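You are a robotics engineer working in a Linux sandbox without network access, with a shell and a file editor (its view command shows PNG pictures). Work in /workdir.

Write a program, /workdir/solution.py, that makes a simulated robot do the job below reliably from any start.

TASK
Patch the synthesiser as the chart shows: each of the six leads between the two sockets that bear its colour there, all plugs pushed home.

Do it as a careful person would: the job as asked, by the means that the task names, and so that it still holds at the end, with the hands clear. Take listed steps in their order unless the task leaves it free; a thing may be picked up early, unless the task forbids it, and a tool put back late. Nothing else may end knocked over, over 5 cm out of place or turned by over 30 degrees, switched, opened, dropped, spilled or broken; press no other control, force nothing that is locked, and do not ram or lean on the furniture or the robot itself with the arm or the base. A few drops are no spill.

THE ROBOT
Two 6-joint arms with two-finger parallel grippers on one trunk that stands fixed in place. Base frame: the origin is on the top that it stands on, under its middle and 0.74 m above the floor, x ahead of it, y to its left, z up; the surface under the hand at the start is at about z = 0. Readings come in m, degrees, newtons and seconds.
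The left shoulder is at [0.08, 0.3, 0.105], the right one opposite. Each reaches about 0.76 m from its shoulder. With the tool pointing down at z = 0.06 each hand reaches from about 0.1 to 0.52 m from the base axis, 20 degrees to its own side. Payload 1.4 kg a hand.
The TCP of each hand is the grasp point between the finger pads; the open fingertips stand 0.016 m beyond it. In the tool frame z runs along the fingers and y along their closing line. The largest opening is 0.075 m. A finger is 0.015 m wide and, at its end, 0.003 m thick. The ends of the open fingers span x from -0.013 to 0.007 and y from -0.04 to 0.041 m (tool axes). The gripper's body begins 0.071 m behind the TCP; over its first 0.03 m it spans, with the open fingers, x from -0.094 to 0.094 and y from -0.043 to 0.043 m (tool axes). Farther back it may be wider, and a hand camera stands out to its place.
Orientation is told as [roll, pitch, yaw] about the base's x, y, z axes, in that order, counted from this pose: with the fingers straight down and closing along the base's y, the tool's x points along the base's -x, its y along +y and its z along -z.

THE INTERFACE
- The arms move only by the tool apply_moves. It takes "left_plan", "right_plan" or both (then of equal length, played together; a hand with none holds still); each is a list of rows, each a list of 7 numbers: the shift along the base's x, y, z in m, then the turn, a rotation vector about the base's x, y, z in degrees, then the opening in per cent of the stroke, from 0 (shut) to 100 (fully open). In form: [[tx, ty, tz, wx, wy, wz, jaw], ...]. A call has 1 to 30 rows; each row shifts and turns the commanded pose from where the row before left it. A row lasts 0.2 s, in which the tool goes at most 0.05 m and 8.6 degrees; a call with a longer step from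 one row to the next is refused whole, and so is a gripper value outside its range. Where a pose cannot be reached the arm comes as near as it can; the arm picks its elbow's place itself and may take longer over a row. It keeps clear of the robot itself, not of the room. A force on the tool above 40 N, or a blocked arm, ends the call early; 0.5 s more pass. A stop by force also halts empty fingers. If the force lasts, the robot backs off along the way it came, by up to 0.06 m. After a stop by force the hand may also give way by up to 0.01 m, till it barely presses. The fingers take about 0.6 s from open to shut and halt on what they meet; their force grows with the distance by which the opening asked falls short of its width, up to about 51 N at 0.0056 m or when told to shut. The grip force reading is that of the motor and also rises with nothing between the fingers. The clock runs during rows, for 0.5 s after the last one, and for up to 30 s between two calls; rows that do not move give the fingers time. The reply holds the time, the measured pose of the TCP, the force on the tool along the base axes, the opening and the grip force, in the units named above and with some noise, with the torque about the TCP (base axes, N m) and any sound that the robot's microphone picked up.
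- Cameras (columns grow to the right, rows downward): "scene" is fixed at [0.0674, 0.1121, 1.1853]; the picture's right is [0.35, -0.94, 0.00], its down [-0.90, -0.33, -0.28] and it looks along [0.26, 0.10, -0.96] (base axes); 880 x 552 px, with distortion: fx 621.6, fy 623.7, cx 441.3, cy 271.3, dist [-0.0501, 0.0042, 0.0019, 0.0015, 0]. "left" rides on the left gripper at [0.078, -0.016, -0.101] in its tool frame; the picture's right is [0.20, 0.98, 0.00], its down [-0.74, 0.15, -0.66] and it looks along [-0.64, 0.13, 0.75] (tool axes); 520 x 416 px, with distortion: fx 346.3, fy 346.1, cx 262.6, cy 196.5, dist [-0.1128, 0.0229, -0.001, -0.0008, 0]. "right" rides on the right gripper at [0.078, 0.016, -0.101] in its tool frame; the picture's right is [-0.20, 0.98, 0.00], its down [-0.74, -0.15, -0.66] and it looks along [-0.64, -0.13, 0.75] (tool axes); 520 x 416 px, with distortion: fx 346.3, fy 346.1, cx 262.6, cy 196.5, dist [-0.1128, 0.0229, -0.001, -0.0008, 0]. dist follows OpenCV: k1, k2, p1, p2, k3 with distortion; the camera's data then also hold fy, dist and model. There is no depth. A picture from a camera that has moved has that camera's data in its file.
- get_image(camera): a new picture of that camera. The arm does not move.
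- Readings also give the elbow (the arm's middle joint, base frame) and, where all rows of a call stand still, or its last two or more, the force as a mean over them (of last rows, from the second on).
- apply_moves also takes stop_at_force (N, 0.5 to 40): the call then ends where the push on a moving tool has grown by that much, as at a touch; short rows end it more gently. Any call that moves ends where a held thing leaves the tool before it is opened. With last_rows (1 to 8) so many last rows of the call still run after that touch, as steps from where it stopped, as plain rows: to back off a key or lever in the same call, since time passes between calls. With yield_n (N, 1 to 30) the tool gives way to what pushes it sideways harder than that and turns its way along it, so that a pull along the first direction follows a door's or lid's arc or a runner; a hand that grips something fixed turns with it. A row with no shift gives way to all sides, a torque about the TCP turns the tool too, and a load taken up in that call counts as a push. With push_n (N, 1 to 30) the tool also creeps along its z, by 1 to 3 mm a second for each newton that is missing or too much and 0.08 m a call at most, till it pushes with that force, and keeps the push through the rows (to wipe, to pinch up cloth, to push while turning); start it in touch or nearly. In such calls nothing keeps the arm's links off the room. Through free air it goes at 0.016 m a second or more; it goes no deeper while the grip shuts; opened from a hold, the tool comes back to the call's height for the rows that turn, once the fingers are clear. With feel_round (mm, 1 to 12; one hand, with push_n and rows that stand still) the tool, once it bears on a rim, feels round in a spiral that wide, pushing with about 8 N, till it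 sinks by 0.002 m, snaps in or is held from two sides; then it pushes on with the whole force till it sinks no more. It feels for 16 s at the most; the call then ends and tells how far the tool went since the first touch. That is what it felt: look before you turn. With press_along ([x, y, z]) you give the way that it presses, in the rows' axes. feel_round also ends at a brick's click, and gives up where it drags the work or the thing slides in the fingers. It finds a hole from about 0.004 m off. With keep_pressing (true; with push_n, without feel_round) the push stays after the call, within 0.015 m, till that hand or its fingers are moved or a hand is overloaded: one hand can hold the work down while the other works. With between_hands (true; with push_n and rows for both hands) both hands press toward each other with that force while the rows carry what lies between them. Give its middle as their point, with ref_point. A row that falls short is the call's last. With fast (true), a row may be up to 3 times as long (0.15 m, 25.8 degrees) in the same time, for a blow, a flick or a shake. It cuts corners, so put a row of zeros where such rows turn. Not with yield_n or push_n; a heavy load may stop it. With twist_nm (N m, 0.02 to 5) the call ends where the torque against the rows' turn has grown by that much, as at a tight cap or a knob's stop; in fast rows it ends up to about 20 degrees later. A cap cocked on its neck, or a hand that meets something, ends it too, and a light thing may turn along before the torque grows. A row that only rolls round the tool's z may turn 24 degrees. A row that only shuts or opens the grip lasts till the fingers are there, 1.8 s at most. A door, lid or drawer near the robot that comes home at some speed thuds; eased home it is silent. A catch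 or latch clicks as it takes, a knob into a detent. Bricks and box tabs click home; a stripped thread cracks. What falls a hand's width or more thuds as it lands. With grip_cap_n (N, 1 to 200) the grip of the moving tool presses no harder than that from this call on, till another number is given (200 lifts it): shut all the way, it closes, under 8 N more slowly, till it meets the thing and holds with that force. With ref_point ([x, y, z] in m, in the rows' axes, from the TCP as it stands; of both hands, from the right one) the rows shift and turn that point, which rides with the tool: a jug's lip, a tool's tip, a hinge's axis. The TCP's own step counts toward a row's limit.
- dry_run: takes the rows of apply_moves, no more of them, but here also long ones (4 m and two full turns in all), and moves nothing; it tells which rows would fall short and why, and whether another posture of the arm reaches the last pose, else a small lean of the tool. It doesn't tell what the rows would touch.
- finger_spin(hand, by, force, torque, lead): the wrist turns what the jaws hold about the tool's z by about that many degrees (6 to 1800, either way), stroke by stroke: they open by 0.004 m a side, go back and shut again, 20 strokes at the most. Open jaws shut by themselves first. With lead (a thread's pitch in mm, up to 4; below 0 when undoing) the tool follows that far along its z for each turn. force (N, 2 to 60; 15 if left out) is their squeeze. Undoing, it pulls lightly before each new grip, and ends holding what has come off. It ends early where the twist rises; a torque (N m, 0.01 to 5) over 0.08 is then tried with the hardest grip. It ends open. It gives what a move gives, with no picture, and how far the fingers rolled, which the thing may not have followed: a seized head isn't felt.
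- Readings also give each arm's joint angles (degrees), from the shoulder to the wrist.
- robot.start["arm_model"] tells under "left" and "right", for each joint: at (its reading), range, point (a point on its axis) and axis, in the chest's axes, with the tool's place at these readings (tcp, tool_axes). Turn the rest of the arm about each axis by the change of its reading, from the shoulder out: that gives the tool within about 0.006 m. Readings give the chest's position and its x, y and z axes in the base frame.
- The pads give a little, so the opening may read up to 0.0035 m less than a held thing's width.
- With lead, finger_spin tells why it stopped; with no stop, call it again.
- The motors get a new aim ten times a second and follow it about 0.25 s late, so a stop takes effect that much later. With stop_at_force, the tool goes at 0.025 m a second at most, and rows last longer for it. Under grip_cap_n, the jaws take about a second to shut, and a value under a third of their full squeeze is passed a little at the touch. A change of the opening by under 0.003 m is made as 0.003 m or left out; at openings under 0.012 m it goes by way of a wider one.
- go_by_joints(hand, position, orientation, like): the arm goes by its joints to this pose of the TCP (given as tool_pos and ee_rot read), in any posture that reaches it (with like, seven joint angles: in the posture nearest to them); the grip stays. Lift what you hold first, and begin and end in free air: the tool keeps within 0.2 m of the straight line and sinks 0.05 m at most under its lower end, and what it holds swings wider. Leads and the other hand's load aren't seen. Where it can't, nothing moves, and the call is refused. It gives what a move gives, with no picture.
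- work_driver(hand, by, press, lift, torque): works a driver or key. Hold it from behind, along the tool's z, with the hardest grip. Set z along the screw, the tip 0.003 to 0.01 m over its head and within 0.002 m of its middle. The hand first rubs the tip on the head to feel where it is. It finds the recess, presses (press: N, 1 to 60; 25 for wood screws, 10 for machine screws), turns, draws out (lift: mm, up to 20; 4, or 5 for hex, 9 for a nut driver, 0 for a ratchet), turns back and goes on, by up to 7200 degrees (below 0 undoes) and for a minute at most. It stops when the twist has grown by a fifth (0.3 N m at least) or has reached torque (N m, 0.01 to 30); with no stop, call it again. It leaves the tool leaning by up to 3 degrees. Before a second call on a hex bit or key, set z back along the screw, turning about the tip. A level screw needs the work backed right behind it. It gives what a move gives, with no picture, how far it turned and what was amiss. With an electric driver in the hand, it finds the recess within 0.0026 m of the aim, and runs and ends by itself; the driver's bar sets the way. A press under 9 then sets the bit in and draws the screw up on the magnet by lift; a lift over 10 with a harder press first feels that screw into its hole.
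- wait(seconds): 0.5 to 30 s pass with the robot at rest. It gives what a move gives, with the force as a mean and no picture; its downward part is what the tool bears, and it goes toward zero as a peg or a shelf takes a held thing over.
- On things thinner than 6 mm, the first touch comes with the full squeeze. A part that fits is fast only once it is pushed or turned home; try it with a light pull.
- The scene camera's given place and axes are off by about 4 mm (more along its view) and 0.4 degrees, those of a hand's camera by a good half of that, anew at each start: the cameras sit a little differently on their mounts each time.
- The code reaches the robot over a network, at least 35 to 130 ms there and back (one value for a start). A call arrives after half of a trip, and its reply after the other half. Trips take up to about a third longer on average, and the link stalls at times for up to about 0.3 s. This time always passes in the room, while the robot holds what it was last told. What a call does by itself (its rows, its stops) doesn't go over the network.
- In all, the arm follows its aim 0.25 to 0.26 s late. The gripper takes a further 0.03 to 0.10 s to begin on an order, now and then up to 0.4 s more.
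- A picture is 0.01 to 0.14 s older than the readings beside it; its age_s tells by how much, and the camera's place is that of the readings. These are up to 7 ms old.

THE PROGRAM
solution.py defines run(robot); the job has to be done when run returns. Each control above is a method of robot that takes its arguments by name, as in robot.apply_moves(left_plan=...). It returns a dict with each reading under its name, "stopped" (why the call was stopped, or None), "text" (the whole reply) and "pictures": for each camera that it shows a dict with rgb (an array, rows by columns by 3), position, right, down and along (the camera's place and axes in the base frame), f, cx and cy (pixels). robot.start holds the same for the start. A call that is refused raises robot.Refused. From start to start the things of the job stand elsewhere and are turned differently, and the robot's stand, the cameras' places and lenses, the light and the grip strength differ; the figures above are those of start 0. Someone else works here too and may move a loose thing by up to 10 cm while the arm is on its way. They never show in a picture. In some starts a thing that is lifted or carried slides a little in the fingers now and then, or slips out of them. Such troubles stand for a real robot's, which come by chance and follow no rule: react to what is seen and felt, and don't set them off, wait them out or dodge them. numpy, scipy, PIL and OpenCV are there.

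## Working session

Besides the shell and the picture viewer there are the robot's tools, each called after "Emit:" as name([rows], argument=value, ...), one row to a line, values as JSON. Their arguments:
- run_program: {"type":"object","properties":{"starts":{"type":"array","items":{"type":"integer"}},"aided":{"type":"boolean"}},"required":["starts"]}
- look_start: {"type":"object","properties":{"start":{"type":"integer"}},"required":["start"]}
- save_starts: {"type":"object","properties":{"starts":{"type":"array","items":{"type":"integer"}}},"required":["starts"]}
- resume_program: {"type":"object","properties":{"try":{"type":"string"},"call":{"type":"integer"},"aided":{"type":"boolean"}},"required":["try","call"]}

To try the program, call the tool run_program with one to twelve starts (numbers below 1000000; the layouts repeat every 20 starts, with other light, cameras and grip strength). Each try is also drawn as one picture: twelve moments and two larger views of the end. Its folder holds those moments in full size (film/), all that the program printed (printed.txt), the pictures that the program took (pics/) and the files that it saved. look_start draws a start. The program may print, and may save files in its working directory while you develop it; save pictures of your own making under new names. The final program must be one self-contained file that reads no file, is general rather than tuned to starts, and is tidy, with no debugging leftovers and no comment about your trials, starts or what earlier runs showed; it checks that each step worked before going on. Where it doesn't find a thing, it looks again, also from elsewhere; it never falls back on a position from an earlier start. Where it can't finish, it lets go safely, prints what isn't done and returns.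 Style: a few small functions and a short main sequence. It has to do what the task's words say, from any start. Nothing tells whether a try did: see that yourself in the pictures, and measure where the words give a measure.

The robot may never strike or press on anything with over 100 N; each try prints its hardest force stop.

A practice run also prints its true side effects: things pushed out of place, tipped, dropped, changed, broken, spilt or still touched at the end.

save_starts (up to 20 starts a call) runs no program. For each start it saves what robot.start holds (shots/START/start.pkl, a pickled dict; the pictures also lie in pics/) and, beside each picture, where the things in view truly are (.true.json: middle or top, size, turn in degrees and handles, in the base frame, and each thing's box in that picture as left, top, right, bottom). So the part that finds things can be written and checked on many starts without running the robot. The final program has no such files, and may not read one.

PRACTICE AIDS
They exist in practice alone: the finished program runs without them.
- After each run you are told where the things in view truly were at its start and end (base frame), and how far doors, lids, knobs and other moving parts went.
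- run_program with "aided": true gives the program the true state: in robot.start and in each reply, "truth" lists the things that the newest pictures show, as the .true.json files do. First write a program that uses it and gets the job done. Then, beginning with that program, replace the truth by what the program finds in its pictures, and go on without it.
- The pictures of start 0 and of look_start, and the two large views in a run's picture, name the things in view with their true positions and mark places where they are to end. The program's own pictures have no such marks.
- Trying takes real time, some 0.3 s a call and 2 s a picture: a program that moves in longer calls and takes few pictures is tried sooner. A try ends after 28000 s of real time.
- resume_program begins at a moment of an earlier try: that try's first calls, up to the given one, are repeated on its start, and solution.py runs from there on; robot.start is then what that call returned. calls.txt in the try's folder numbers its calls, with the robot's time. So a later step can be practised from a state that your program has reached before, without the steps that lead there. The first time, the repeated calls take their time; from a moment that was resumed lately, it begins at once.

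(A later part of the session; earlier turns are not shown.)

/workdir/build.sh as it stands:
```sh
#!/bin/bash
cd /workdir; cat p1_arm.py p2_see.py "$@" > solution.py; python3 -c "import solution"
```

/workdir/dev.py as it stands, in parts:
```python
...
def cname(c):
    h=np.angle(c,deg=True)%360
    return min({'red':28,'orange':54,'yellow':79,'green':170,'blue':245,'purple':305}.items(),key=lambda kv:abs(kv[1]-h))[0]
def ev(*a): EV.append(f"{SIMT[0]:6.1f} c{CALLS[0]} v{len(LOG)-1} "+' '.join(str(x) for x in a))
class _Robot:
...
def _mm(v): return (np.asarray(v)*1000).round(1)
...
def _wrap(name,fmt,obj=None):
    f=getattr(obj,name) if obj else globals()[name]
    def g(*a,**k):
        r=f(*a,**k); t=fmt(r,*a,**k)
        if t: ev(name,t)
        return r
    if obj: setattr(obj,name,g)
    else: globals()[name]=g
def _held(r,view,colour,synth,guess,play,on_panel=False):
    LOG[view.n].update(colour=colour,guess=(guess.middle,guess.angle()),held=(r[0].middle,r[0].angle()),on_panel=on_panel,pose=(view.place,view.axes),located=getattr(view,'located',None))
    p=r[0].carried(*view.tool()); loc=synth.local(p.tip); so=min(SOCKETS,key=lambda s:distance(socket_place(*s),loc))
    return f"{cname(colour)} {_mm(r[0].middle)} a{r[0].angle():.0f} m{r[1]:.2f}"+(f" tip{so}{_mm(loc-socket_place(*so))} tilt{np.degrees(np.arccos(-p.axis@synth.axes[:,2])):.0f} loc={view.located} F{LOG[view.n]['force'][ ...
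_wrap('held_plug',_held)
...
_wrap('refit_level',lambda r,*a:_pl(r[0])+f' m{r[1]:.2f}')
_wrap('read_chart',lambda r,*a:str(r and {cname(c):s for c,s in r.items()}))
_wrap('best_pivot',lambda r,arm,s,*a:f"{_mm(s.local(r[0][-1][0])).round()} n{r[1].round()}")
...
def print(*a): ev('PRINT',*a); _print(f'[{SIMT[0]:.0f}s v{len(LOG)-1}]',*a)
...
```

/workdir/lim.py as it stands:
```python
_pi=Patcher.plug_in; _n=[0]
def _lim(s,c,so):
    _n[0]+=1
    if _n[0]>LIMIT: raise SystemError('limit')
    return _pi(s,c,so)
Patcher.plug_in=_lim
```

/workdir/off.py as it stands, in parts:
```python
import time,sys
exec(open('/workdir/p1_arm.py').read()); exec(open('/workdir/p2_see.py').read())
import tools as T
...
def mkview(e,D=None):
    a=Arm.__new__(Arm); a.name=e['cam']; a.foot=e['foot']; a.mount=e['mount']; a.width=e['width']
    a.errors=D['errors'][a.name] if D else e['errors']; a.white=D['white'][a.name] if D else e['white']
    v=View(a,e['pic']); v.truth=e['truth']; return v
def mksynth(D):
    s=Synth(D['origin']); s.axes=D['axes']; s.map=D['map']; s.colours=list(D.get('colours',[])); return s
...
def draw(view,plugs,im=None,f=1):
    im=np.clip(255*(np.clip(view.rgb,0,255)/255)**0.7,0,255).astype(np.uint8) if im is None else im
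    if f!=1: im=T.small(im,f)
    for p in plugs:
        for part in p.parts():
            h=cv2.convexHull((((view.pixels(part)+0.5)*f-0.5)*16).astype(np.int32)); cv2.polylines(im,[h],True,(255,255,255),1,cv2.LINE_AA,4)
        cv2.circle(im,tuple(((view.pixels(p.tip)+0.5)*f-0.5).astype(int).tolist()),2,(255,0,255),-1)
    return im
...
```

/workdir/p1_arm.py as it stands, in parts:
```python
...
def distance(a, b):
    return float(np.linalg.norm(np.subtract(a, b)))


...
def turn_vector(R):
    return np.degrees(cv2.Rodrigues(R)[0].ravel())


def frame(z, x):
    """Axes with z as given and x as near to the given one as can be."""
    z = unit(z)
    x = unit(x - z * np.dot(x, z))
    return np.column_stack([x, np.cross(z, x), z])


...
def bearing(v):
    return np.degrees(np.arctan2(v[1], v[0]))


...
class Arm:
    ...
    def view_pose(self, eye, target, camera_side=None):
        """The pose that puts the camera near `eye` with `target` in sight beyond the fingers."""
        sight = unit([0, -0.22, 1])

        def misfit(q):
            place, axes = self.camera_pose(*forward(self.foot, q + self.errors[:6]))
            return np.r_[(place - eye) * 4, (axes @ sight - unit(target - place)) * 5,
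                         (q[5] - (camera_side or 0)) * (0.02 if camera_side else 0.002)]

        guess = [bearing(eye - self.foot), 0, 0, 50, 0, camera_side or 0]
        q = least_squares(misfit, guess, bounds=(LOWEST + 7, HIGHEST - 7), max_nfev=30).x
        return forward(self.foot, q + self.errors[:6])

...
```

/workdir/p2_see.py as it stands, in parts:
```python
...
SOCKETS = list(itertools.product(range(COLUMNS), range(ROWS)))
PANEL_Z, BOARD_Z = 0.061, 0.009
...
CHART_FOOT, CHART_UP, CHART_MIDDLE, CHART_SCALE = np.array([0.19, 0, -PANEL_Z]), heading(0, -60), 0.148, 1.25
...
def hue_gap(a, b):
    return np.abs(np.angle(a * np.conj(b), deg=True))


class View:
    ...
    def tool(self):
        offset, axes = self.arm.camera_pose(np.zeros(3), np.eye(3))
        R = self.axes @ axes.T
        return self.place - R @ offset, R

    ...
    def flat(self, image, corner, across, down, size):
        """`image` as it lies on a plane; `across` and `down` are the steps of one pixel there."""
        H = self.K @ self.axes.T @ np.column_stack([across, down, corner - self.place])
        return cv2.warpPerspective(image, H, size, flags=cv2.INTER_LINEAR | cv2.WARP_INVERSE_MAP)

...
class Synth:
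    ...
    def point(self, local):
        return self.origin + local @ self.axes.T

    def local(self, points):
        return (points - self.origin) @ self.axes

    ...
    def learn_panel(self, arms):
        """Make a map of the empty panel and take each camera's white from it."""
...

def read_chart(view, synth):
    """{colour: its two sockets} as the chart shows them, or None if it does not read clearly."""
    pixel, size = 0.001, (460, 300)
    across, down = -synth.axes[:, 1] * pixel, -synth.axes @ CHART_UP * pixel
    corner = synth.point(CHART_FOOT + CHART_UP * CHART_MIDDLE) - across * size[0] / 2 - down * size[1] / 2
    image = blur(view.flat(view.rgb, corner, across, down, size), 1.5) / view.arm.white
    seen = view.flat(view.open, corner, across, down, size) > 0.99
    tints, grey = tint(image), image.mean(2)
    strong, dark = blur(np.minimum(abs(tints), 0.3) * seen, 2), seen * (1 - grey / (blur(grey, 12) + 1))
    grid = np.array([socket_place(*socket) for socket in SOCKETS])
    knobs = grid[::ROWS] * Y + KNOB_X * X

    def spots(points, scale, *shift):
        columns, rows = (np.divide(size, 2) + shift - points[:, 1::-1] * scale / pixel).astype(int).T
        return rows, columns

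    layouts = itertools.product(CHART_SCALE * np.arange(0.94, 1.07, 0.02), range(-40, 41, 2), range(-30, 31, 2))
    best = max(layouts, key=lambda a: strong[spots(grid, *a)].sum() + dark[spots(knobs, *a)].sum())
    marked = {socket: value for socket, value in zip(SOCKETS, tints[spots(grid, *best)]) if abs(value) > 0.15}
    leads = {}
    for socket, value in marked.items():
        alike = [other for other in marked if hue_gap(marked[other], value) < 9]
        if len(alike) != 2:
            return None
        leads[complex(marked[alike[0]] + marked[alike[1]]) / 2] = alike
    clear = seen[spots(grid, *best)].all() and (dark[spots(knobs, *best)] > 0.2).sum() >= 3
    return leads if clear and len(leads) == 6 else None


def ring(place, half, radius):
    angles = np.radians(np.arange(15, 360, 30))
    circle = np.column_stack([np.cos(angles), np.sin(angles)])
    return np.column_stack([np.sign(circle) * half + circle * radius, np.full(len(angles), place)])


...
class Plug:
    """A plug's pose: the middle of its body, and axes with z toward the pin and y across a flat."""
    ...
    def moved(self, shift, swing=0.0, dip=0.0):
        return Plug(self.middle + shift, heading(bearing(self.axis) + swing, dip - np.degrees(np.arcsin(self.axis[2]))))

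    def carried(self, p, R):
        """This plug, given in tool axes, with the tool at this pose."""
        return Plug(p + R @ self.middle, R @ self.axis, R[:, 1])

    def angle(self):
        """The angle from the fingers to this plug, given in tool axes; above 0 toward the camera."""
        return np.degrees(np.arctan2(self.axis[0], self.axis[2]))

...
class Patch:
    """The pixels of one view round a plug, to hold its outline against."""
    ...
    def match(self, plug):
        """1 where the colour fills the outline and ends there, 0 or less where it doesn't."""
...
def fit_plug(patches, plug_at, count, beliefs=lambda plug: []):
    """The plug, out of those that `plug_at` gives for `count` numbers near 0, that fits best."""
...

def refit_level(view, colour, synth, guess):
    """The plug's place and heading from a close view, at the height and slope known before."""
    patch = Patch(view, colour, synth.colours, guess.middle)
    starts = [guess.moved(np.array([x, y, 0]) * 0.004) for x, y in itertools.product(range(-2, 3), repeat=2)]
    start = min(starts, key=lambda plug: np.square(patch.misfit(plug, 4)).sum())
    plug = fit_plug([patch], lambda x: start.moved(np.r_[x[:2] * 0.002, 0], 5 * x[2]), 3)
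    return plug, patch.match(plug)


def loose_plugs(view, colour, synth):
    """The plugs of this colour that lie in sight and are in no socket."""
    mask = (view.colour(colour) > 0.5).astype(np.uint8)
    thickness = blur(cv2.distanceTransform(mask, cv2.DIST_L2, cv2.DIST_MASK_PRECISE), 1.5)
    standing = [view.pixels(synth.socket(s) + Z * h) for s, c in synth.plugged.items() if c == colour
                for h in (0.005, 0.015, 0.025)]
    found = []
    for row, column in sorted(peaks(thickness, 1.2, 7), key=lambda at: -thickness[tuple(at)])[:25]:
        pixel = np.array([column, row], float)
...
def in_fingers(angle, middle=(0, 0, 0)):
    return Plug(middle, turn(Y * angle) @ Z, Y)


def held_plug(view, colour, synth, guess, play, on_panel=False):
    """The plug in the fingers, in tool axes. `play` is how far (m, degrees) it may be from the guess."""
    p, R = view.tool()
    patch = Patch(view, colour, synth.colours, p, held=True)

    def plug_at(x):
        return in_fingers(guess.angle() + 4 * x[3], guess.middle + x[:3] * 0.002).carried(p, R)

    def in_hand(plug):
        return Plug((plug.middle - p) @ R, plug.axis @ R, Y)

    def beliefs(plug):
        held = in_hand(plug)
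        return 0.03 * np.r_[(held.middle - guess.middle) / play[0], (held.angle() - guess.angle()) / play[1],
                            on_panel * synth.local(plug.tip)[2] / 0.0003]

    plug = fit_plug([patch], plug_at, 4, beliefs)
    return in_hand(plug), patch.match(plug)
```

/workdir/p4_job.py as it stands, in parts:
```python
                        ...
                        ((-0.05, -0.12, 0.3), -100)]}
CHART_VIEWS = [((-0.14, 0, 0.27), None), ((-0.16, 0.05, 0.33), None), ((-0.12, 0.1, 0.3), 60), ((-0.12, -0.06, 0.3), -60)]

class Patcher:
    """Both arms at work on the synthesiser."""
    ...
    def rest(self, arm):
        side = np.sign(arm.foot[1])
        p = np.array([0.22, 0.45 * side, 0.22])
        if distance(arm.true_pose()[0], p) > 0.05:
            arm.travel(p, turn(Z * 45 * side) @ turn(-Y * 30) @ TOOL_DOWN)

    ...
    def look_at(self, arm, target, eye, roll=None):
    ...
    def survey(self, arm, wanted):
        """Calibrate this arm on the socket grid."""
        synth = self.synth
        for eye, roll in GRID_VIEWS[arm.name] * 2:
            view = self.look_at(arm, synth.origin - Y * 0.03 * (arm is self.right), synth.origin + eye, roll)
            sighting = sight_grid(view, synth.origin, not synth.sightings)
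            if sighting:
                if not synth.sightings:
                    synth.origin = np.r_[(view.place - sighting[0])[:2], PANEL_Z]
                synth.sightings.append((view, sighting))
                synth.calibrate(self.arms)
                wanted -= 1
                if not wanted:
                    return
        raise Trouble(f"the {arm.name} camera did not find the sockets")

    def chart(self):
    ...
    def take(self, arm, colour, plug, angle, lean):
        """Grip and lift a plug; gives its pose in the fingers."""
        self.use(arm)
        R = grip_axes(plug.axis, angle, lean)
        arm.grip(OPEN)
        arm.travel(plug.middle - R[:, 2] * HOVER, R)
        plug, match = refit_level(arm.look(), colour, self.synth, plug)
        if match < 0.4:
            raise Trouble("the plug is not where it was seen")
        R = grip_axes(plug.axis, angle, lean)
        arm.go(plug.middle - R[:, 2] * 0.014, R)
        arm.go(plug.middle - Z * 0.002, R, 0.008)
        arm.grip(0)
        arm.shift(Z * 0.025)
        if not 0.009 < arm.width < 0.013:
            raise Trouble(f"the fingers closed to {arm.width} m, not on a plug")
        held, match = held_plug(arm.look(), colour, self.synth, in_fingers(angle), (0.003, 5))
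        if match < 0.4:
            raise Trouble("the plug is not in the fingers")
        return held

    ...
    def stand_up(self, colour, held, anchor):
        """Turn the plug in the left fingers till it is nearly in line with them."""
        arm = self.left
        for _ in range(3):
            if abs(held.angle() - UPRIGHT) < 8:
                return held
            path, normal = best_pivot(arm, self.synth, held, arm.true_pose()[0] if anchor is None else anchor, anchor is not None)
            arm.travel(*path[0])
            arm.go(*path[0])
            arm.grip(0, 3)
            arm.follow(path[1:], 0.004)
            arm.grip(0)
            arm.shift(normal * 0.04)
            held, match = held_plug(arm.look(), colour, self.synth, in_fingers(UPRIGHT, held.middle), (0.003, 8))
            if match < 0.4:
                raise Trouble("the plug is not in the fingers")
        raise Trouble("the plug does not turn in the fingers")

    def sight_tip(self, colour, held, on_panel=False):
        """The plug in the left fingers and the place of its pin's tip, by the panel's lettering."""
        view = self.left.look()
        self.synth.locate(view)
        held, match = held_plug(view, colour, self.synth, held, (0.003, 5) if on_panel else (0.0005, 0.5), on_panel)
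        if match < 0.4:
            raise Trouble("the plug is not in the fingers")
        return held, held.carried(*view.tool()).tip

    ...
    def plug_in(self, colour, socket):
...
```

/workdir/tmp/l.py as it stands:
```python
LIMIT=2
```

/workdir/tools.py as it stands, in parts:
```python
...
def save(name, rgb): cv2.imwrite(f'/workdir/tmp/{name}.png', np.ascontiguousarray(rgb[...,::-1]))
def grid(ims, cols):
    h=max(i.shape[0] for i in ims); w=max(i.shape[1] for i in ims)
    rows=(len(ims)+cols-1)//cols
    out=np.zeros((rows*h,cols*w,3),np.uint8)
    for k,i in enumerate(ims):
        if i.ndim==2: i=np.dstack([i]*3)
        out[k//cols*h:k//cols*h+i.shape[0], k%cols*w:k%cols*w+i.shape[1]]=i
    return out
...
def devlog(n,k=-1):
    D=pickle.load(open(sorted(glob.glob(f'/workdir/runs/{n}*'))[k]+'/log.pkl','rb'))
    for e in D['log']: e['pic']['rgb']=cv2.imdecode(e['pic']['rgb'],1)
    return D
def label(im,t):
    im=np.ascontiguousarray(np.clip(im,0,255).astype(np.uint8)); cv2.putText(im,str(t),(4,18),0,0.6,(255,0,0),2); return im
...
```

Emit:
run_program(starts=[18], aided=true)

```text
start 18: the program ran to its end; ended at 60 s after 25 calls; force stops 0; side effects: none; picture: runs/016_start18/film.png
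truly, at the start (base frame, m): red lead middle [0.491, -0.19, 0.003]; red plug middle [0.383, -0.188, 0.006], turned 98.0 degrees; red plug middle [0.388, -0.223, 0.006], turned 98.0 degrees; yellow lead middle [0.339, 0.502, 0.012]; yellow plug middle [0.232, 0.517, 0.015], turned 91.0 degrees; yellow plug middle [0.232, 0.482, 0.015], turned 91.0 degrees; blue lead middle [0.581, -0.237, 0.003]; blue plug middle [0.474, -0.258, 0.006], turned 111.0 degrees; blue plug middle [0.487, -0.291, 0.006], turned 111.0 degrees; green lead middle [0.34, 0.432, 0.012]; green plug middle [0.233, 0.447, 0.015], turned 91.0 degrees; green plug middle [0.233, 0.412, 0.015], turned 91.0 degrees; purple lead middle [0.603, -0.427, 0.003]; purple plug middle [0.515, -0.363, 0.006], turned 63.0 degrees; purple plug middle [0.5, -0.394, 0.006], turned 63.0 degrees; orange lead middle [0.349, -0.028, 0.012]
truly, at the end (base frame, m): red lead middle [0.491, -0.19, 0.003]; red plug middle [0.383, -0.188, 0.006], turned 98.0 degrees; red plug middle [0.388, -0.223, 0.006], turned 98.0 degrees; yellow lead middle [0.339, 0.502, 0.012]; yellow plug middle [0.232, 0.517, 0.015], turned 91.0 degrees; yellow plug middle [0.232, 0.482, 0.015], turned 91.0 degrees; blue lead middle [0.581, -0.237, 0.003]; blue plug middle [0.474, -0.258, 0.006], turned 111.0 degrees; blue plug middle [0.487, -0.291, 0.006], turned 111.0 degrees; green lead middle [0.34, 0.432, 0.012]; green plug middle [0.233, 0.447, 0.015], turned 91.0 degrees; green plug middle [0.233, 0.412, 0.015], turned 91.0 degrees; purple lead middle [0.603, -0.427, 0.003]; purple plug middle [0.515, -0.363, 0.006], turned 63.0 degrees; purple plug middle [0.5, -0.394, 0.006], turned 63.0 degrees; orange lead middle [0.349, -0.028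, 0.012]
[60s v10] Traceback (most recent call last):
  File "solution.py", line 1175, in run
    try: _run(_Robot(robot))
         ~~~~^^^^^^^^^^^^^^^
  File "solution.py", line 1105, in run
    leads = job.chart()
  File "solution.py", line 907, in chart
    raise Trouble("the chart could not be read")
<run_path>.Trouble: the chart could not be read

plugged 0 views 11 calls 25 real 61
```

```bash
cd /workdir && cat > v.py <<'E'
import sys
from off import *
# v.py run idx,idx,a-b cols scale [crop x0,y0,x1,y1]
D=T.devlog(sys.argv[1]); idx=[]
for w in sys.argv[2].split(','):
    a=w.split('-'); idx+=range(int(a[0]),int(a[-1])+1)
ims=[]; f=float(sys.argv[4])
for i in idx:
    e=D['log'][i]; v=mkview(e); ps=[]
    if 'held' in e:
        v.place,v.axes=e['pose']; ps=[in_fingers(e['held'][1],e['held'][0]).carried(*v.tool())]
    im=draw(v,ps if f>1 else [],f=f)
    if len(sys.argv)>5:
        c=[int(int(x)*f) for x in sys.argv[5].split(',')]; im=im[c[1]:c[3],c[0]:c[2]]
    ims.append(T.label(im,i))
T.save('s',T.grid(ims,int(sys.argv[3])))
E
python3 v.py 016 7-10 2 0.8; ls runs/016*; cat runs/016*/calls.txt | head -8 | cut -c1-150
```

```text
calls.txt
ev.txt
film
film.png
log.pkl
pics
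printed.txt
solution.py
1 2.8 s apply_moves
2 9.5 s apply_moves
3 10.8 s apply_moves
4 10.8 s get_image
5 12.5 s apply_moves
6 12.7 s get_image
7 16.7 s apply_moves
8 16.8 s get_image
```

View /workdir/tmp/s.png

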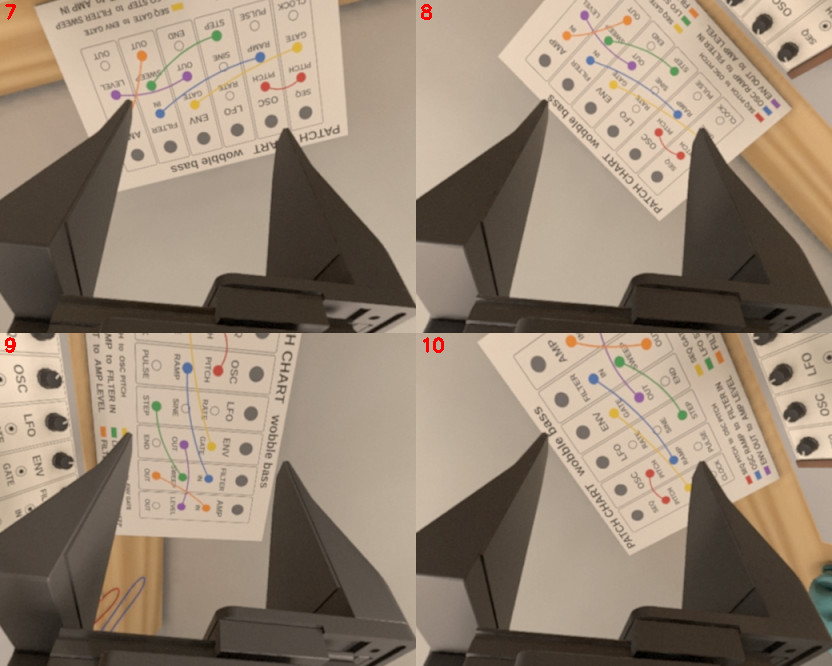

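```bash
cd /workdir && python3 - <<'E'
s=open('p2_see.py').read()
s=s.replace('''def read_chart(view, synth):
    """{colour: its two sockets} as the chart shows them, or None if it does not read clearly."""''','''def chart_tints(view, synth):
    """{socket: its tint on the chart}, for the sockets that this view shows clearly."""''')
a=s.index("    marked = {socket: value for socket, value in zip(SOCKETS, tints"); b=s.index("def ring(")
s=s[:a]+'''    at = spots(grid, *best)
    if (dark[spots(knobs, *best)] > 0.2).sum() < 3 or (strong[at] > 0.15).sum() < 7:
        return {}
    return {socket: complex(value) for socket, value, clear in zip(SOCKETS, tints[at], seen[at]) if clear}


def pair_up(tints):
    """{colour: its two sockets}, or None unless the tints tell six leads."""
    marked, leads = {socket: value for socket, value in tints.items() if abs(value) > 0.15}, {}
    for value in marked.values():
        alike = [other for other in marked if hue_gap(marked[other], value) < 9]
        if len(alike) != 2:
            return None
        leads[(marked[alike[0]] + marked[alike[1]]) / 2] = alike
    return leads if len(leads) == 6 else None


'''+s[b:]
s=s.replace("seen = view.flat(view.open, corner, across, down, size) > 0.99\n    tints, grey","seen = cv2.erode(view.flat(view.open, corner, across, down, size), np.ones((7, 7))) > 0.99\n    tints, grey")
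open('p2_see.py','w').write(s)
s=open('p4_job.py').read()
s=s.replace('''        synth = self.synth
        for eye, roll in CHART_VIEWS:
            view = self.look_at(self.left, synth.point(CHART_FOOT + CHART_UP * 0.19), synth.origin + eye, roll)
            leads = read_chart(view, synth)
''','''        synth, tints = self.synth, {}
        for eye, roll in CHART_VIEWS * 2:
            view = self.look_at(self.left, synth.point(CHART_FOOT + CHART_UP * 0.205), synth.origin + eye, roll)
            tints.update(chart_tints(view, synth))
            leads = pair_up(tints)
''')
s=s.replace("CHART_VIEWS = [((-0.14, 0, 0.27), None), ((-0.16, 0.05, 0.33), None),","CHART_VIEWS = [((-0.14, 0.02, 0.27), None), ((-0.16, 0.05, 0.33), None),")
open('p4_job.py','w').write(s)
s=open('dev.py').read()
s=s.replace("_wrap('read_chart'","_wrap('pair_up'")
open('dev.py','w').write(s)
E
cat > t9.py <<'E'
from off import *
D=T.devlog('016'); s=mksynth(D); t={}
for i in range(7,11):
    c=chart_tints(mkview(D['log'][i]),s); t.update(c); r=pair_up(t); print(len(c),r and {cname(k):(v,round(abs(k),2),round(np.angle(k,deg=True))) for k,v in r.items()})
E
python3 t9.py; ./build.sh p3_plan.py p4_job.py dev.py tmp/l.py lim.py
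```

```text
16 None
16 {'red': ([(0, 0), (1, 0)], 0.5, 32), 'yellow': ([(0, 1), (3, 0)], 0.4, 80), 'blue': ([(1, 1), (4, 0)], 0.39, -108), 'green': ([(2, 2), (4, 1)], 0.32, 164), 'purple': ([(3, 1), (5, 1)], 0.28, -62), 'orange': ([(4, 2), (5, 0)], 0.45, 56)}
15 {'red': ([(0, 0), (1, 0)], 0.5, 32), 'yellow': ([(0, 1), (3, 0)], 0.41, 80), 'blue': ([(1, 1), (4, 0)], 0.4, -108), 'green': ([(2, 2), (4, 1)], 0.33, 164), 'purple': ([(3, 1), (5, 1)], 0.28, -62), 'orange': ([(4, 2), (5, 0)], 0.46, 56)}
14 {'red': ([(0, 0), (1, 0)], 0.49, 32), 'yellow': ([(0, 1), (3, 0)], 0.4, 80), 'blue': ([(1, 1), (4, 0)], 0.39, -108), 'green': ([(2, 2), (4, 1)], 0.32, 164), 'purple': ([(3, 1), (5, 1)], 0.28, -62), 'orange': ([(4, 2), (5, 0)], 0.46, 56)}
```

Emit:
run_program(starts=[18], aided=true)

```text
start 18: the program ran to its end; ended at 253 s after 142 calls; force stops 0; side effects: patch lead red is still touched; picture: runs/017_start18/film.png
truly, at the start (base frame, m): red lead middle [0.491, -0.19, 0.003]; red plug middle [0.383, -0.188, 0.006], turned 98.0 degrees; red plug middle [0.388, -0.223, 0.006], turned 98.0 degrees; yellow lead middle [0.339, 0.502, 0.012]; yellow plug middle [0.232, 0.517, 0.015], turned 91.0 degrees; yellow plug middle [0.232, 0.482, 0.015], turned 91.0 degrees; blue lead middle [0.581, -0.237, 0.003]; blue plug middle [0.474, -0.258, 0.006], turned 111.0 degrees; blue plug middle [0.487, -0.291, 0.006], turned 111.0 degrees; green lead middle [0.34, 0.432, 0.012]; green plug middle [0.233, 0.447, 0.015], turned 91.0 degrees; green plug middle [0.233, 0.412, 0.015], turned 91.0 degrees; purple lead middle [0.603, -0.427, 0.003]; purple plug middle [0.515, -0.363, 0.006], turned 63.0 degrees; purple plug middle [0.5, -0.394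, 0.006], turned 63.0 degrees; orange lead middle [0.349, -0.028, 0.012]
truly, at the end (base frame, m): red lead middle [0.14, 0.252, 0.023]; red plug middle [0.224, 0.189, 0.017], turned -98.0 degrees; red plug middle [0.215, 0.268, 0.02], turned -145.0 degrees; yellow lead middle [0.339, 0.502, 0.012]; yellow plug middle [0.232, 0.517, 0.015], turned 91.0 degrees; yellow plug middle [0.232, 0.482, 0.015], turned 91.0 degrees; blue lead middle [0.581, -0.237, 0.003]; blue plug middle [0.474, -0.258, 0.006], turned 111.0 degrees; blue plug middle [0.487, -0.291, 0.006], turned 111.0 degrees; green lead middle [0.34, 0.432, 0.012]; green plug middle [0.233, 0.447, 0.015], turned 91.0 degrees; green plug middle [0.234, 0.412, 0.015], turned 91.0 degrees; purple lead middle [0.603, -0.427, 0.003]; purple plug middle [0.515, -0.363, 0.006], turned 63.0 degrees; purple plug middle [0.5, -0.394, 0.006], turned 63.0 degrees; orange lead middle [0.349, -0.028, 0.012]
[214s v44] Socket (1, 0): the plug did not snap in.
[253s v50] ^^^^^^^^^^^^^^
  File "solution.py", line 221, in view_pose
    q = least_squares(misfit, guess, bounds=(LOWEST + 7, HIGHEST - 7), max_nfev=30).x
        ~~~~~~~~~~~~~^^^^^^^^^^^^^^^^^^^^^^^^^^^^^^^^^^^^^^^^^^^^^^^^^^^^^^^^^^^^^^
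    return func(*args, **kwargs)
    raise ValueError("Initial guess is outside of provided bounds")
ValueError: Initial guess is outside of provided bounds

plugged 0 views 51 calls 142 real 390
```

```bash
cd /workdir && cat runs/017*/ev.txt | cut -c1-170
```

```text
  44.2 c18 v7 pair_up None
  48.0 c20 v8 pair_up {'red': [(0, 0), (1, 0)], 'yellow': [(0, 1), (3, 0)], 'blue': [(1, 1), (4, 0)], 'green': [(2, 2), (4, 1)], 'purple': [(3, 1), (5, 1)], 'orange': [(4
  79.9 c33 v14 loose_plugs red [ 399. -214.    8.] h-170 d9; [ 393. -180.    8.] h-169 d-8
  79.9 c33 v14 loose_plugs blue [ 486. -246.    7.] h-160 d-13
  79.9 c33 v14 loose_plugs red [ 399. -214.    8.] h-170 d9; [ 393. -180.    8.] h-169 d-8
  83.8 c35 v15 loose_plugs orange [247. -45.  17.] h179 d14
  83.8 c35 v15 loose_plugs red [ 398. -212.    7.] h-170 d-3; [ 392. -178.    7.] h-170 d-4
  93.7 c38 v16 fit_loose_plug [ 392. -178.    6.] h-170 d-2 m0.89
  93.7 c38 v16 best_ferry 2.0 right a90 l0 to [252. -44.  15.]
 100.4 c41 v17 refit_level [ 393. -178.    6.] h-170 d-2 m0.93
 105.2 c46 v18 held_plug red [-6.2  0.3  4.5] a90 m0.86
 105.2 c46 v18 take right a90 l0 w0.0109
 128.1 c54 v19 loose_plugs red [ 385. -170.   16.] h-83 d9; [240. -76.  16.] h-125 d-8
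 132.7 c56 v20 fit_loose_plug [ 386. -172.   15.] h-82 d9 m0.82
 141.1 c59 v21 refit_level [ 391. -165.   15.] h-81 d9 m0.77
 145.5 c64 v22 held_plug red [-3.4  1.1  9.6] a-39 m0.74
 145.5 c64 v22 take left a-40 l0 w0.0108
 145.5 c64 v22 best_pivot [-67. -93.   6.] n[-1. -0.  0.]
 160.2 c71 v23 held_plug red [12.3 -2.9 -6. ] a26 m0.75
 165.8 c74 v24 held_plug red [11.3 -1.6 -5.1] a26 m0.68 tip(1, 0)[ 3.5 12.8 13.6] tilt0 loc=True F-3.3
 168.3 c76 v25 held_plug red [3.9 0.6 9.2] a30 m0.83 tip(1, 0)[14.7 13.3 -0.4] tilt2 loc=True F13.3 PANEL
 171.0 c79 v26 held_plug red [3.8 0.5 9.8] a30 m0.83 tip(1, 0)[ 1.  -0.3  2.6] tilt1 loc=True F1.5
 172.9 c81 v27 held_plug red [ 3.7  0.6 10.5] a30 m0.83 tip(1, 0)[ 1.1 -0.4  2.6] tilt1 loc=True F2.9
 174.7 c83 v28 held_plug red [ 3.4  0.7 11.1] a30 m0.84 tip(1, 0)[ 0.4 -0.2  1.5] tilt1 loc=True F1.7
 177.1 c85 v29 held_plug red [ 3.1  0.7 11.5] a30 m0.86 tip(1, 0)[ 0.8 -0.2 -1.9] tilt1 loc=True F5.4
 177.1 c86 v30 held_plug red [4.1 0.5 9.4] a29 m0.83 tip(1, 0)[-0.9 -0.2 -0.5] tilt1 loc=True F5.4 PANEL
 180.5 c89 v31 held_plug red [ 3.8  0.5 10. ] a29 m0.84 tip(1, 0)[-0.7  0.3  8. ] tilt1 loc=True F-0.7
 182.1 c91 v32 held_plug red [ 3.6  0.6 10.8] a29 m0.84 tip(1, 0)[1.4 0.  5.6] tilt0 loc=True F0.5
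 184.0 c93 v33 held_plug red [ 3.3  0.7 11.2] a29 m0.85 tip(1, 0)[-0.9  0.3 -0.5] tilt1 loc=True F2.5
 186.3 c95 v34 held_plug red [ 3.1  0.7 11.7] a29 m0.86 tip(1, 0)[ 2.5 -0.1 -1.9] tilt1 loc=True F3.6
 186.3 c96 v35 held_plug red [4.1 0.5 9.4] a29 m0.84 tip(1, 0)[ 0.8 -0.1 -0.4] tilt1 loc=True F3.6 PANEL
 189.5 c99 v36 held_plug red [3.7 0.5 9.9] a29 m0.84 tip(1, 0)[ 2.5  0.5 10.9] tilt0 loc=True F-5.0
 191.0 c101 v37 held_plug red [ 3.6  0.6 10.7] a29 m0.84 tip(1, 0)[ 2.9 -0.1  6.2] tilt0 loc=True F0.9
 192.7 c103 v38 held_plug red [ 3.3  0.6 11.2] a29 m0.85 tip(1, 0)[ 0.5  0.2 -0.7] tilt0 loc=True F1.4
 195.0 c105 v39 held_plug red [ 3.1  0.6 11.5] a29 m0.85 tip(1, 0)[ 1.6  0.1 -1.9] tilt0 loc=True F4.5
 195.0 c106 v40 held_plug red [4.  0.4 9.3] a28 m0.83 tip(1, 0)[-0.   0.1 -0.4] tilt1 loc=True F4.5 PANEL
 198.9 c109 v41 held_plug red [ 3.9  0.5 10.1] a28 m0.84 tip(1, 0)[-1.  -0.7  8. ] tilt0 loc=True F-5.0
 200.8 c111 v42 held_plug red [ 3.6  0.5 10.7] a28 m0.84 tip(1, 0)[-0.1 -0.7  6.2] tilt0 loc=True F-2.3
 202.4 c113 v43 held_plug red [ 3.3  0.6 11.2] a28 m0.86 tip(1, 0)[-1.2  0.2  1.4] tilt0 loc=True F0.6
 204.4 c115 v44 held_plug red [ 3.1  0.6 11.5] a28 m0.87 tip(1, 0)[-0.5  0.9 -4.1] tilt0 loc=True F3.7
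 213.7 c122 v44 PRINT Socket (1, 0): the plug did not snap in.
 244.5 c139 v49 loose_plugs purple [ 512. -379.    6.] h159 d3; [ 529. -347.   10.] h148 d-30
 252.9 c142 v50 loose_plugs red [220. 192.  18.] h-5 d-22; [209. 271.  15.] h57 d3
 252.9 c142 v50 PRINT ^^^^^^^^^^^^^^
  File "solution.py", line 221, in view_pose
    q = least_squares(misfit, guess, bounds=(LOWEST + 7, HIGHEST - 7), max_nfev=30).x
        ~~~~~~~~~~~~~^^^^^^^^^^^^^^^^^^^^^^^^^^^^^^^^^^^^^^^^^^^^^^^^^^^^^^^^^^^^^^
    return func(*args, **kwargs)
    raise ValueError("Initial guess is outside of provided bounds")
ValueError: Initial guess is outside of provided bounds
```

View /workdir/runs/017_start18/film.png

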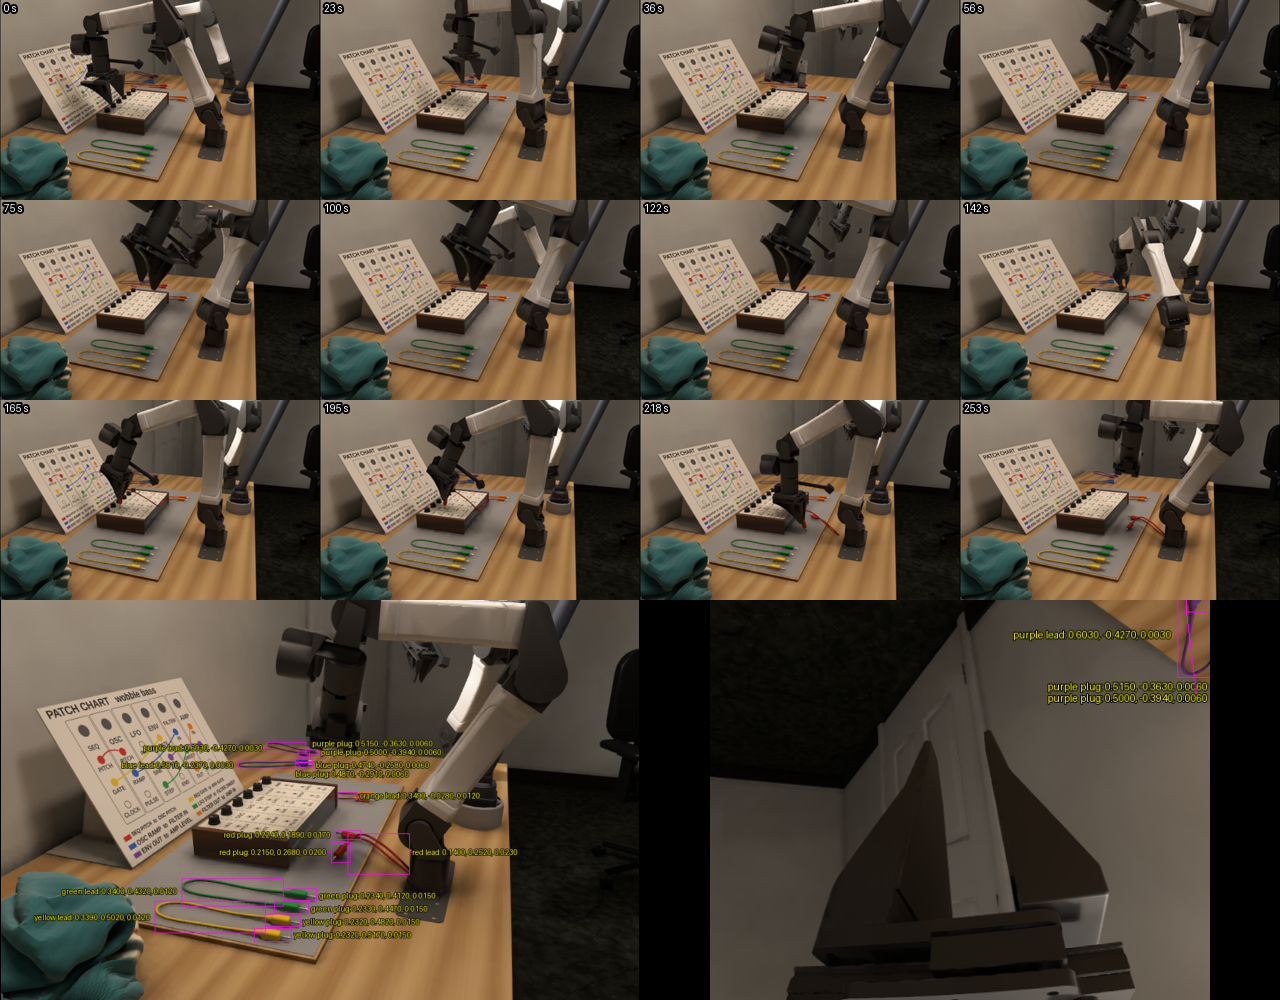

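```bash
cd /workdir && python3 v.py 017 18,22,23,25,29,34,39,44 8 2.5 235,70,305,260; cp tmp/s.png tmp/a.png; python3 v.py 017 17,19,20,21,25,50 3 0.75; python3 - <<'E'
from off import *
D=T.devlog('017')
print(D['origin'],turn_vector(D['axes']),D['errors'])
for i in (17,18,19,21,22,23,24,25,28,29,33,34,38,39,43,44):
    print(i,[(t['centre'],t['yaw'],t['tilt']) for t in D['log'][i]['truth'] if t['name']=='red plug'])
E
```

```text
[0.3501 0.2013 0.061 ] [0.0795 0.5631 2.7831] {'left': array([ 2.4806,  0.2353,  0.0293,  1.6057, -1.5606,  2.2755, -0.0213, -0.1069, -0.026 , -0.0015,  0.0011,  0.0014]), 'right': array([ 1.7234,  0.6731, -0.5324, -2.416 , -0.6648,  1.1422,  0.0663, -0.1088, -0.0553, -0.0019,  0.0013, -0.002 ])}
17 [([0.383, -0.188, 0.006], 98.0, 90), ([0.388, -0.223, 0.006], 98.0, 90)]
18 [([0.383, -0.187, 0.024], 99.0, 91), ([0.388, -0.223, 0.006], 98.0, 90)]
19 [([0.233, -0.081, 0.017], 143.0, 78), ([0.38, -0.183, 0.008], -174.0, 81)]
21 [([0.233, -0.081, 0.017], 143.0, 78), ([0.38, -0.183, 0.008], -174.0, 81)]
22 [([0.233, -0.081, 0.017], 143.0, 78), ([0.383, -0.18, 0.019], -173.0, 81)]
23 [([0.297, -0.049, 0.019], -107.0, 80), ([0.25, 0.099, 0.05], -89.0, 22)]
24 [([0.298, 0.018, 0.021], 176.0, 71), ([0.4, 0.274, 0.09], -97.0, 9)]
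25 [([0.298, 0.018, 0.02], -179.0, 72), ([0.399, 0.274, 0.085], -97.0, 11)]
28 [([0.298, 0.017, 0.019], -169.0, 82), ([0.383, 0.261, 0.088], -97.0, 12)]
29 [([0.298, 0.017, 0.019], -169.0, 82), ([0.383, 0.261, 0.085], -97.0, 12)]
33 [([0.298, 0.017, 0.019], -169.0, 82), ([0.382, 0.262, 0.087], -97.0, 12)]
34 [([0.298, 0.017, 0.019], -168.0, 83), ([0.384, 0.261, 0.085], -97.0, 13)]
38 [([0.298, 0.017, 0.019], -168.0, 83), ([0.383, 0.261, 0.086], -97.0, 12)]
39 [([0.298, 0.017, 0.019], -168.0, 83), ([0.384, 0.261, 0.085], -97.0, 12)]
43 [([0.298, 0.017, 0.019], -168.0, 84), ([0.381, 0.261, 0.089], -97.0, 11)]
44 [([0.298, 0.017, 0.018], -167.0, 84), ([0.381, 0.262, 0.083], -97.0, 12)]
```

View /workdir/tmp/a.png

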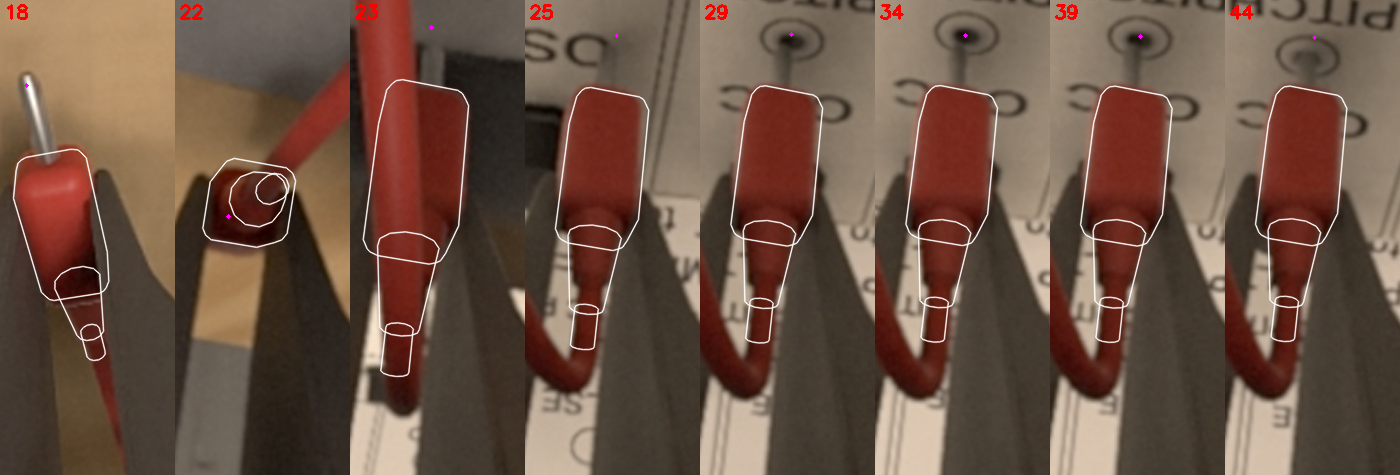

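View /workdir/tmp/s.png

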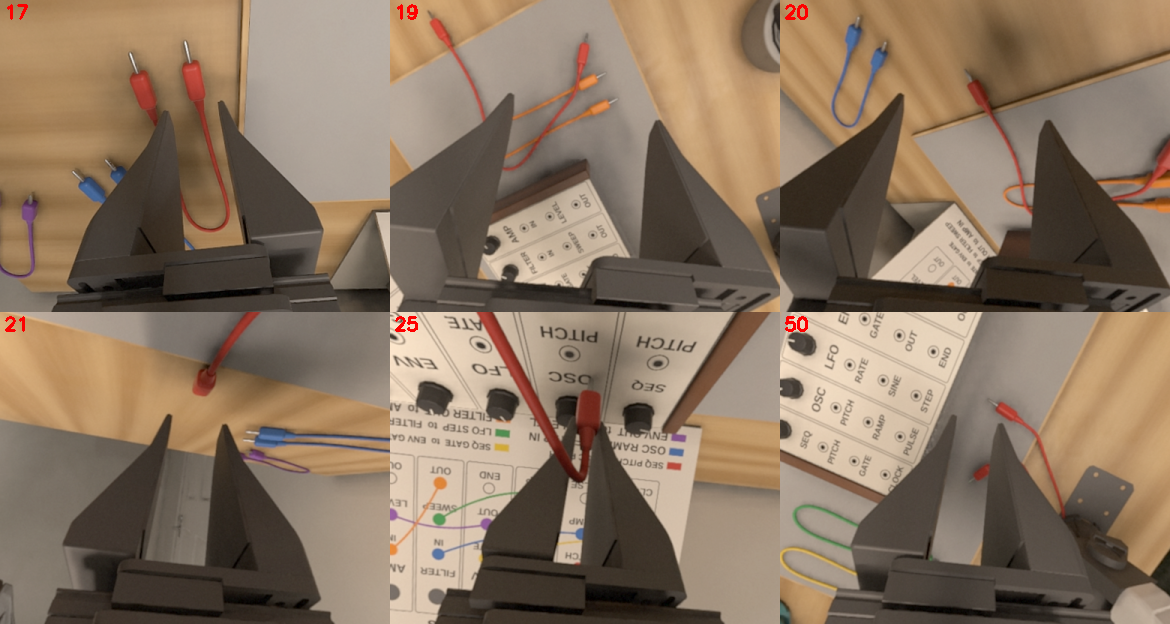

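```bash
cd /workdir && python3 - <<'E'
s=open('p2_see.py').read()
a=s.index('def refit_level'); b=s.index('def loose_plugs')
s=s[:a]+'''def refit_close(view, colour, synth, guess):
    """A loose plug's pose put right in the directions that a close view can tell."""
    patch = Patch(view, colour, synth.colours, guess.middle)
    across = frame(guess.middle - view.place, view.axes[:, 0])[:, :2]
    starts = [guess.moved(across @ step * 0.004) for step in itertools.product(range(-2, 3), repeat=2)]
    start = min(starts, key=lambda plug: np.square(patch.misfit(plug, 4)).sum())
    plug = fit_plug([patch], lambda x: start.moved(across @ x[:2] * 0.002, 5 * x[2]), 3)
    return plug, patch.match(plug)


'''+s[b:]
a=s.index('def held_plug')
s=s[:a]+'''def held_plug(view, colour, synth, guess, on_panel=False):
    """The plug in the fingers, in tool axes. One picture tells its distance only if it is `on_panel`."""
    p, R = view.tool()
    patch = Patch(view, colour, synth.colours, p, held=True)
    start = guess.carried(p, R)
    across = frame(start.middle - view.place, view.axes[:, 0])[:, :2]

    def plug_at(x):
        shift = across @ x * 0.002
        if on_panel:
            tip, eye = synth.local(start.tip + shift)[2], synth.local(view.place)[2]
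            shift += (start.tip + shift - view.place) * tip / (eye - tip)
        return Plug(start.middle + shift, start.axis, R[:, 1])

    plug = fit_plug([patch], plug_at, 2)
    return Plug((plug.middle - p) @ R, guess.axis, Y), patch.match(plug)
'''
open('p2_see.py','w').write(s)
s=open('p1_arm.py').read()
s=s.replace("guess = [bearing(eye - self.foot), 0, 0, 50, 0, camera_side or 0]","guess = [np.clip(bearing(eye - self.foot), -90, 90), 0, 0, 50, 0, camera_side or 0]")
open('p1_arm.py','w').write(s)
s=open('p4_job.py').read()
s=s.replace("refit_level","refit_close").replace(", (0.003, 5))",")").replace(", (0.003, 8))",")").replace("(0.003, 5) if on_panel else (0.0005, 0.5), on_panel","on_panel")
open('p4_job.py','w').write(s)
s=open('dev.py').read()
s=s.replace("refit_level","refit_close").replace("guess,play,on_panel","guess,on_panel")
s=s.replace('''f"{SIMT[0]:6.1f} c{CALLS[0]}''','''f"{SIMT[0]:.0f}/{_tm.time()-T0:.0f} c{CALLS[0]}''')
s=s.replace('''    return f"{cname(colour)} {_mm(r[0].middle)}''','''    tr=[t for t in view.truth or [] if t['name']==cname(colour)+' plug']
    tr=min(tr,key=lambda t:distance(t['centre'],p.middle)) if tr else None
    return (f"T{tr['tilt']}/{tr['yaw']:.0f}/z{tr['centre'][2]*1000:.0f} " if tr else '')+f"{cname(colour)} {_mm(r[0].middle)}''')
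s=s.replace("tilt{np.degrees(np.arccos(-p.axis@synth.axes[:,2])):.0f} loc={view.located}","tilt{np.degrees(np.arccos(-p.axis@synth.axes[:,2])):.0f}{'' if view.located else ' NOLOC'}")
open('dev.py','w').write(s)
E
cat > only.py <<'E'
def _run(robot):
    job = Patcher(robot)
    job.survey(job.left, 7)
    job.synth.learn_panel(job.arms[:1])
    leads = job.chart()
    for colour, sockets in sorted(leads.items(), key=lambda lead: -np.sum(lead[1], axis=0)[0]):
        if cname(colour) not in ONLY: continue
        job.last_seen[colour]=job.synth.point(np.array([-0.08,-0.22 if cname(colour)=='orange' else 0.27,-PANEL_Z]))
        for socket in sorted(sockets, key=lambda socket: distance(job.synth.socket(socket), job.last_seen[colour])):
            job.plug_in(colour, socket)
    job.rest(job.left)
E
echo "ONLY=('green','yellow','orange')" > tmp/l.py; ./build.sh p3_plan.py p4_job.py dev.py tmp/l.py only.py
```

```text
(no output)
```

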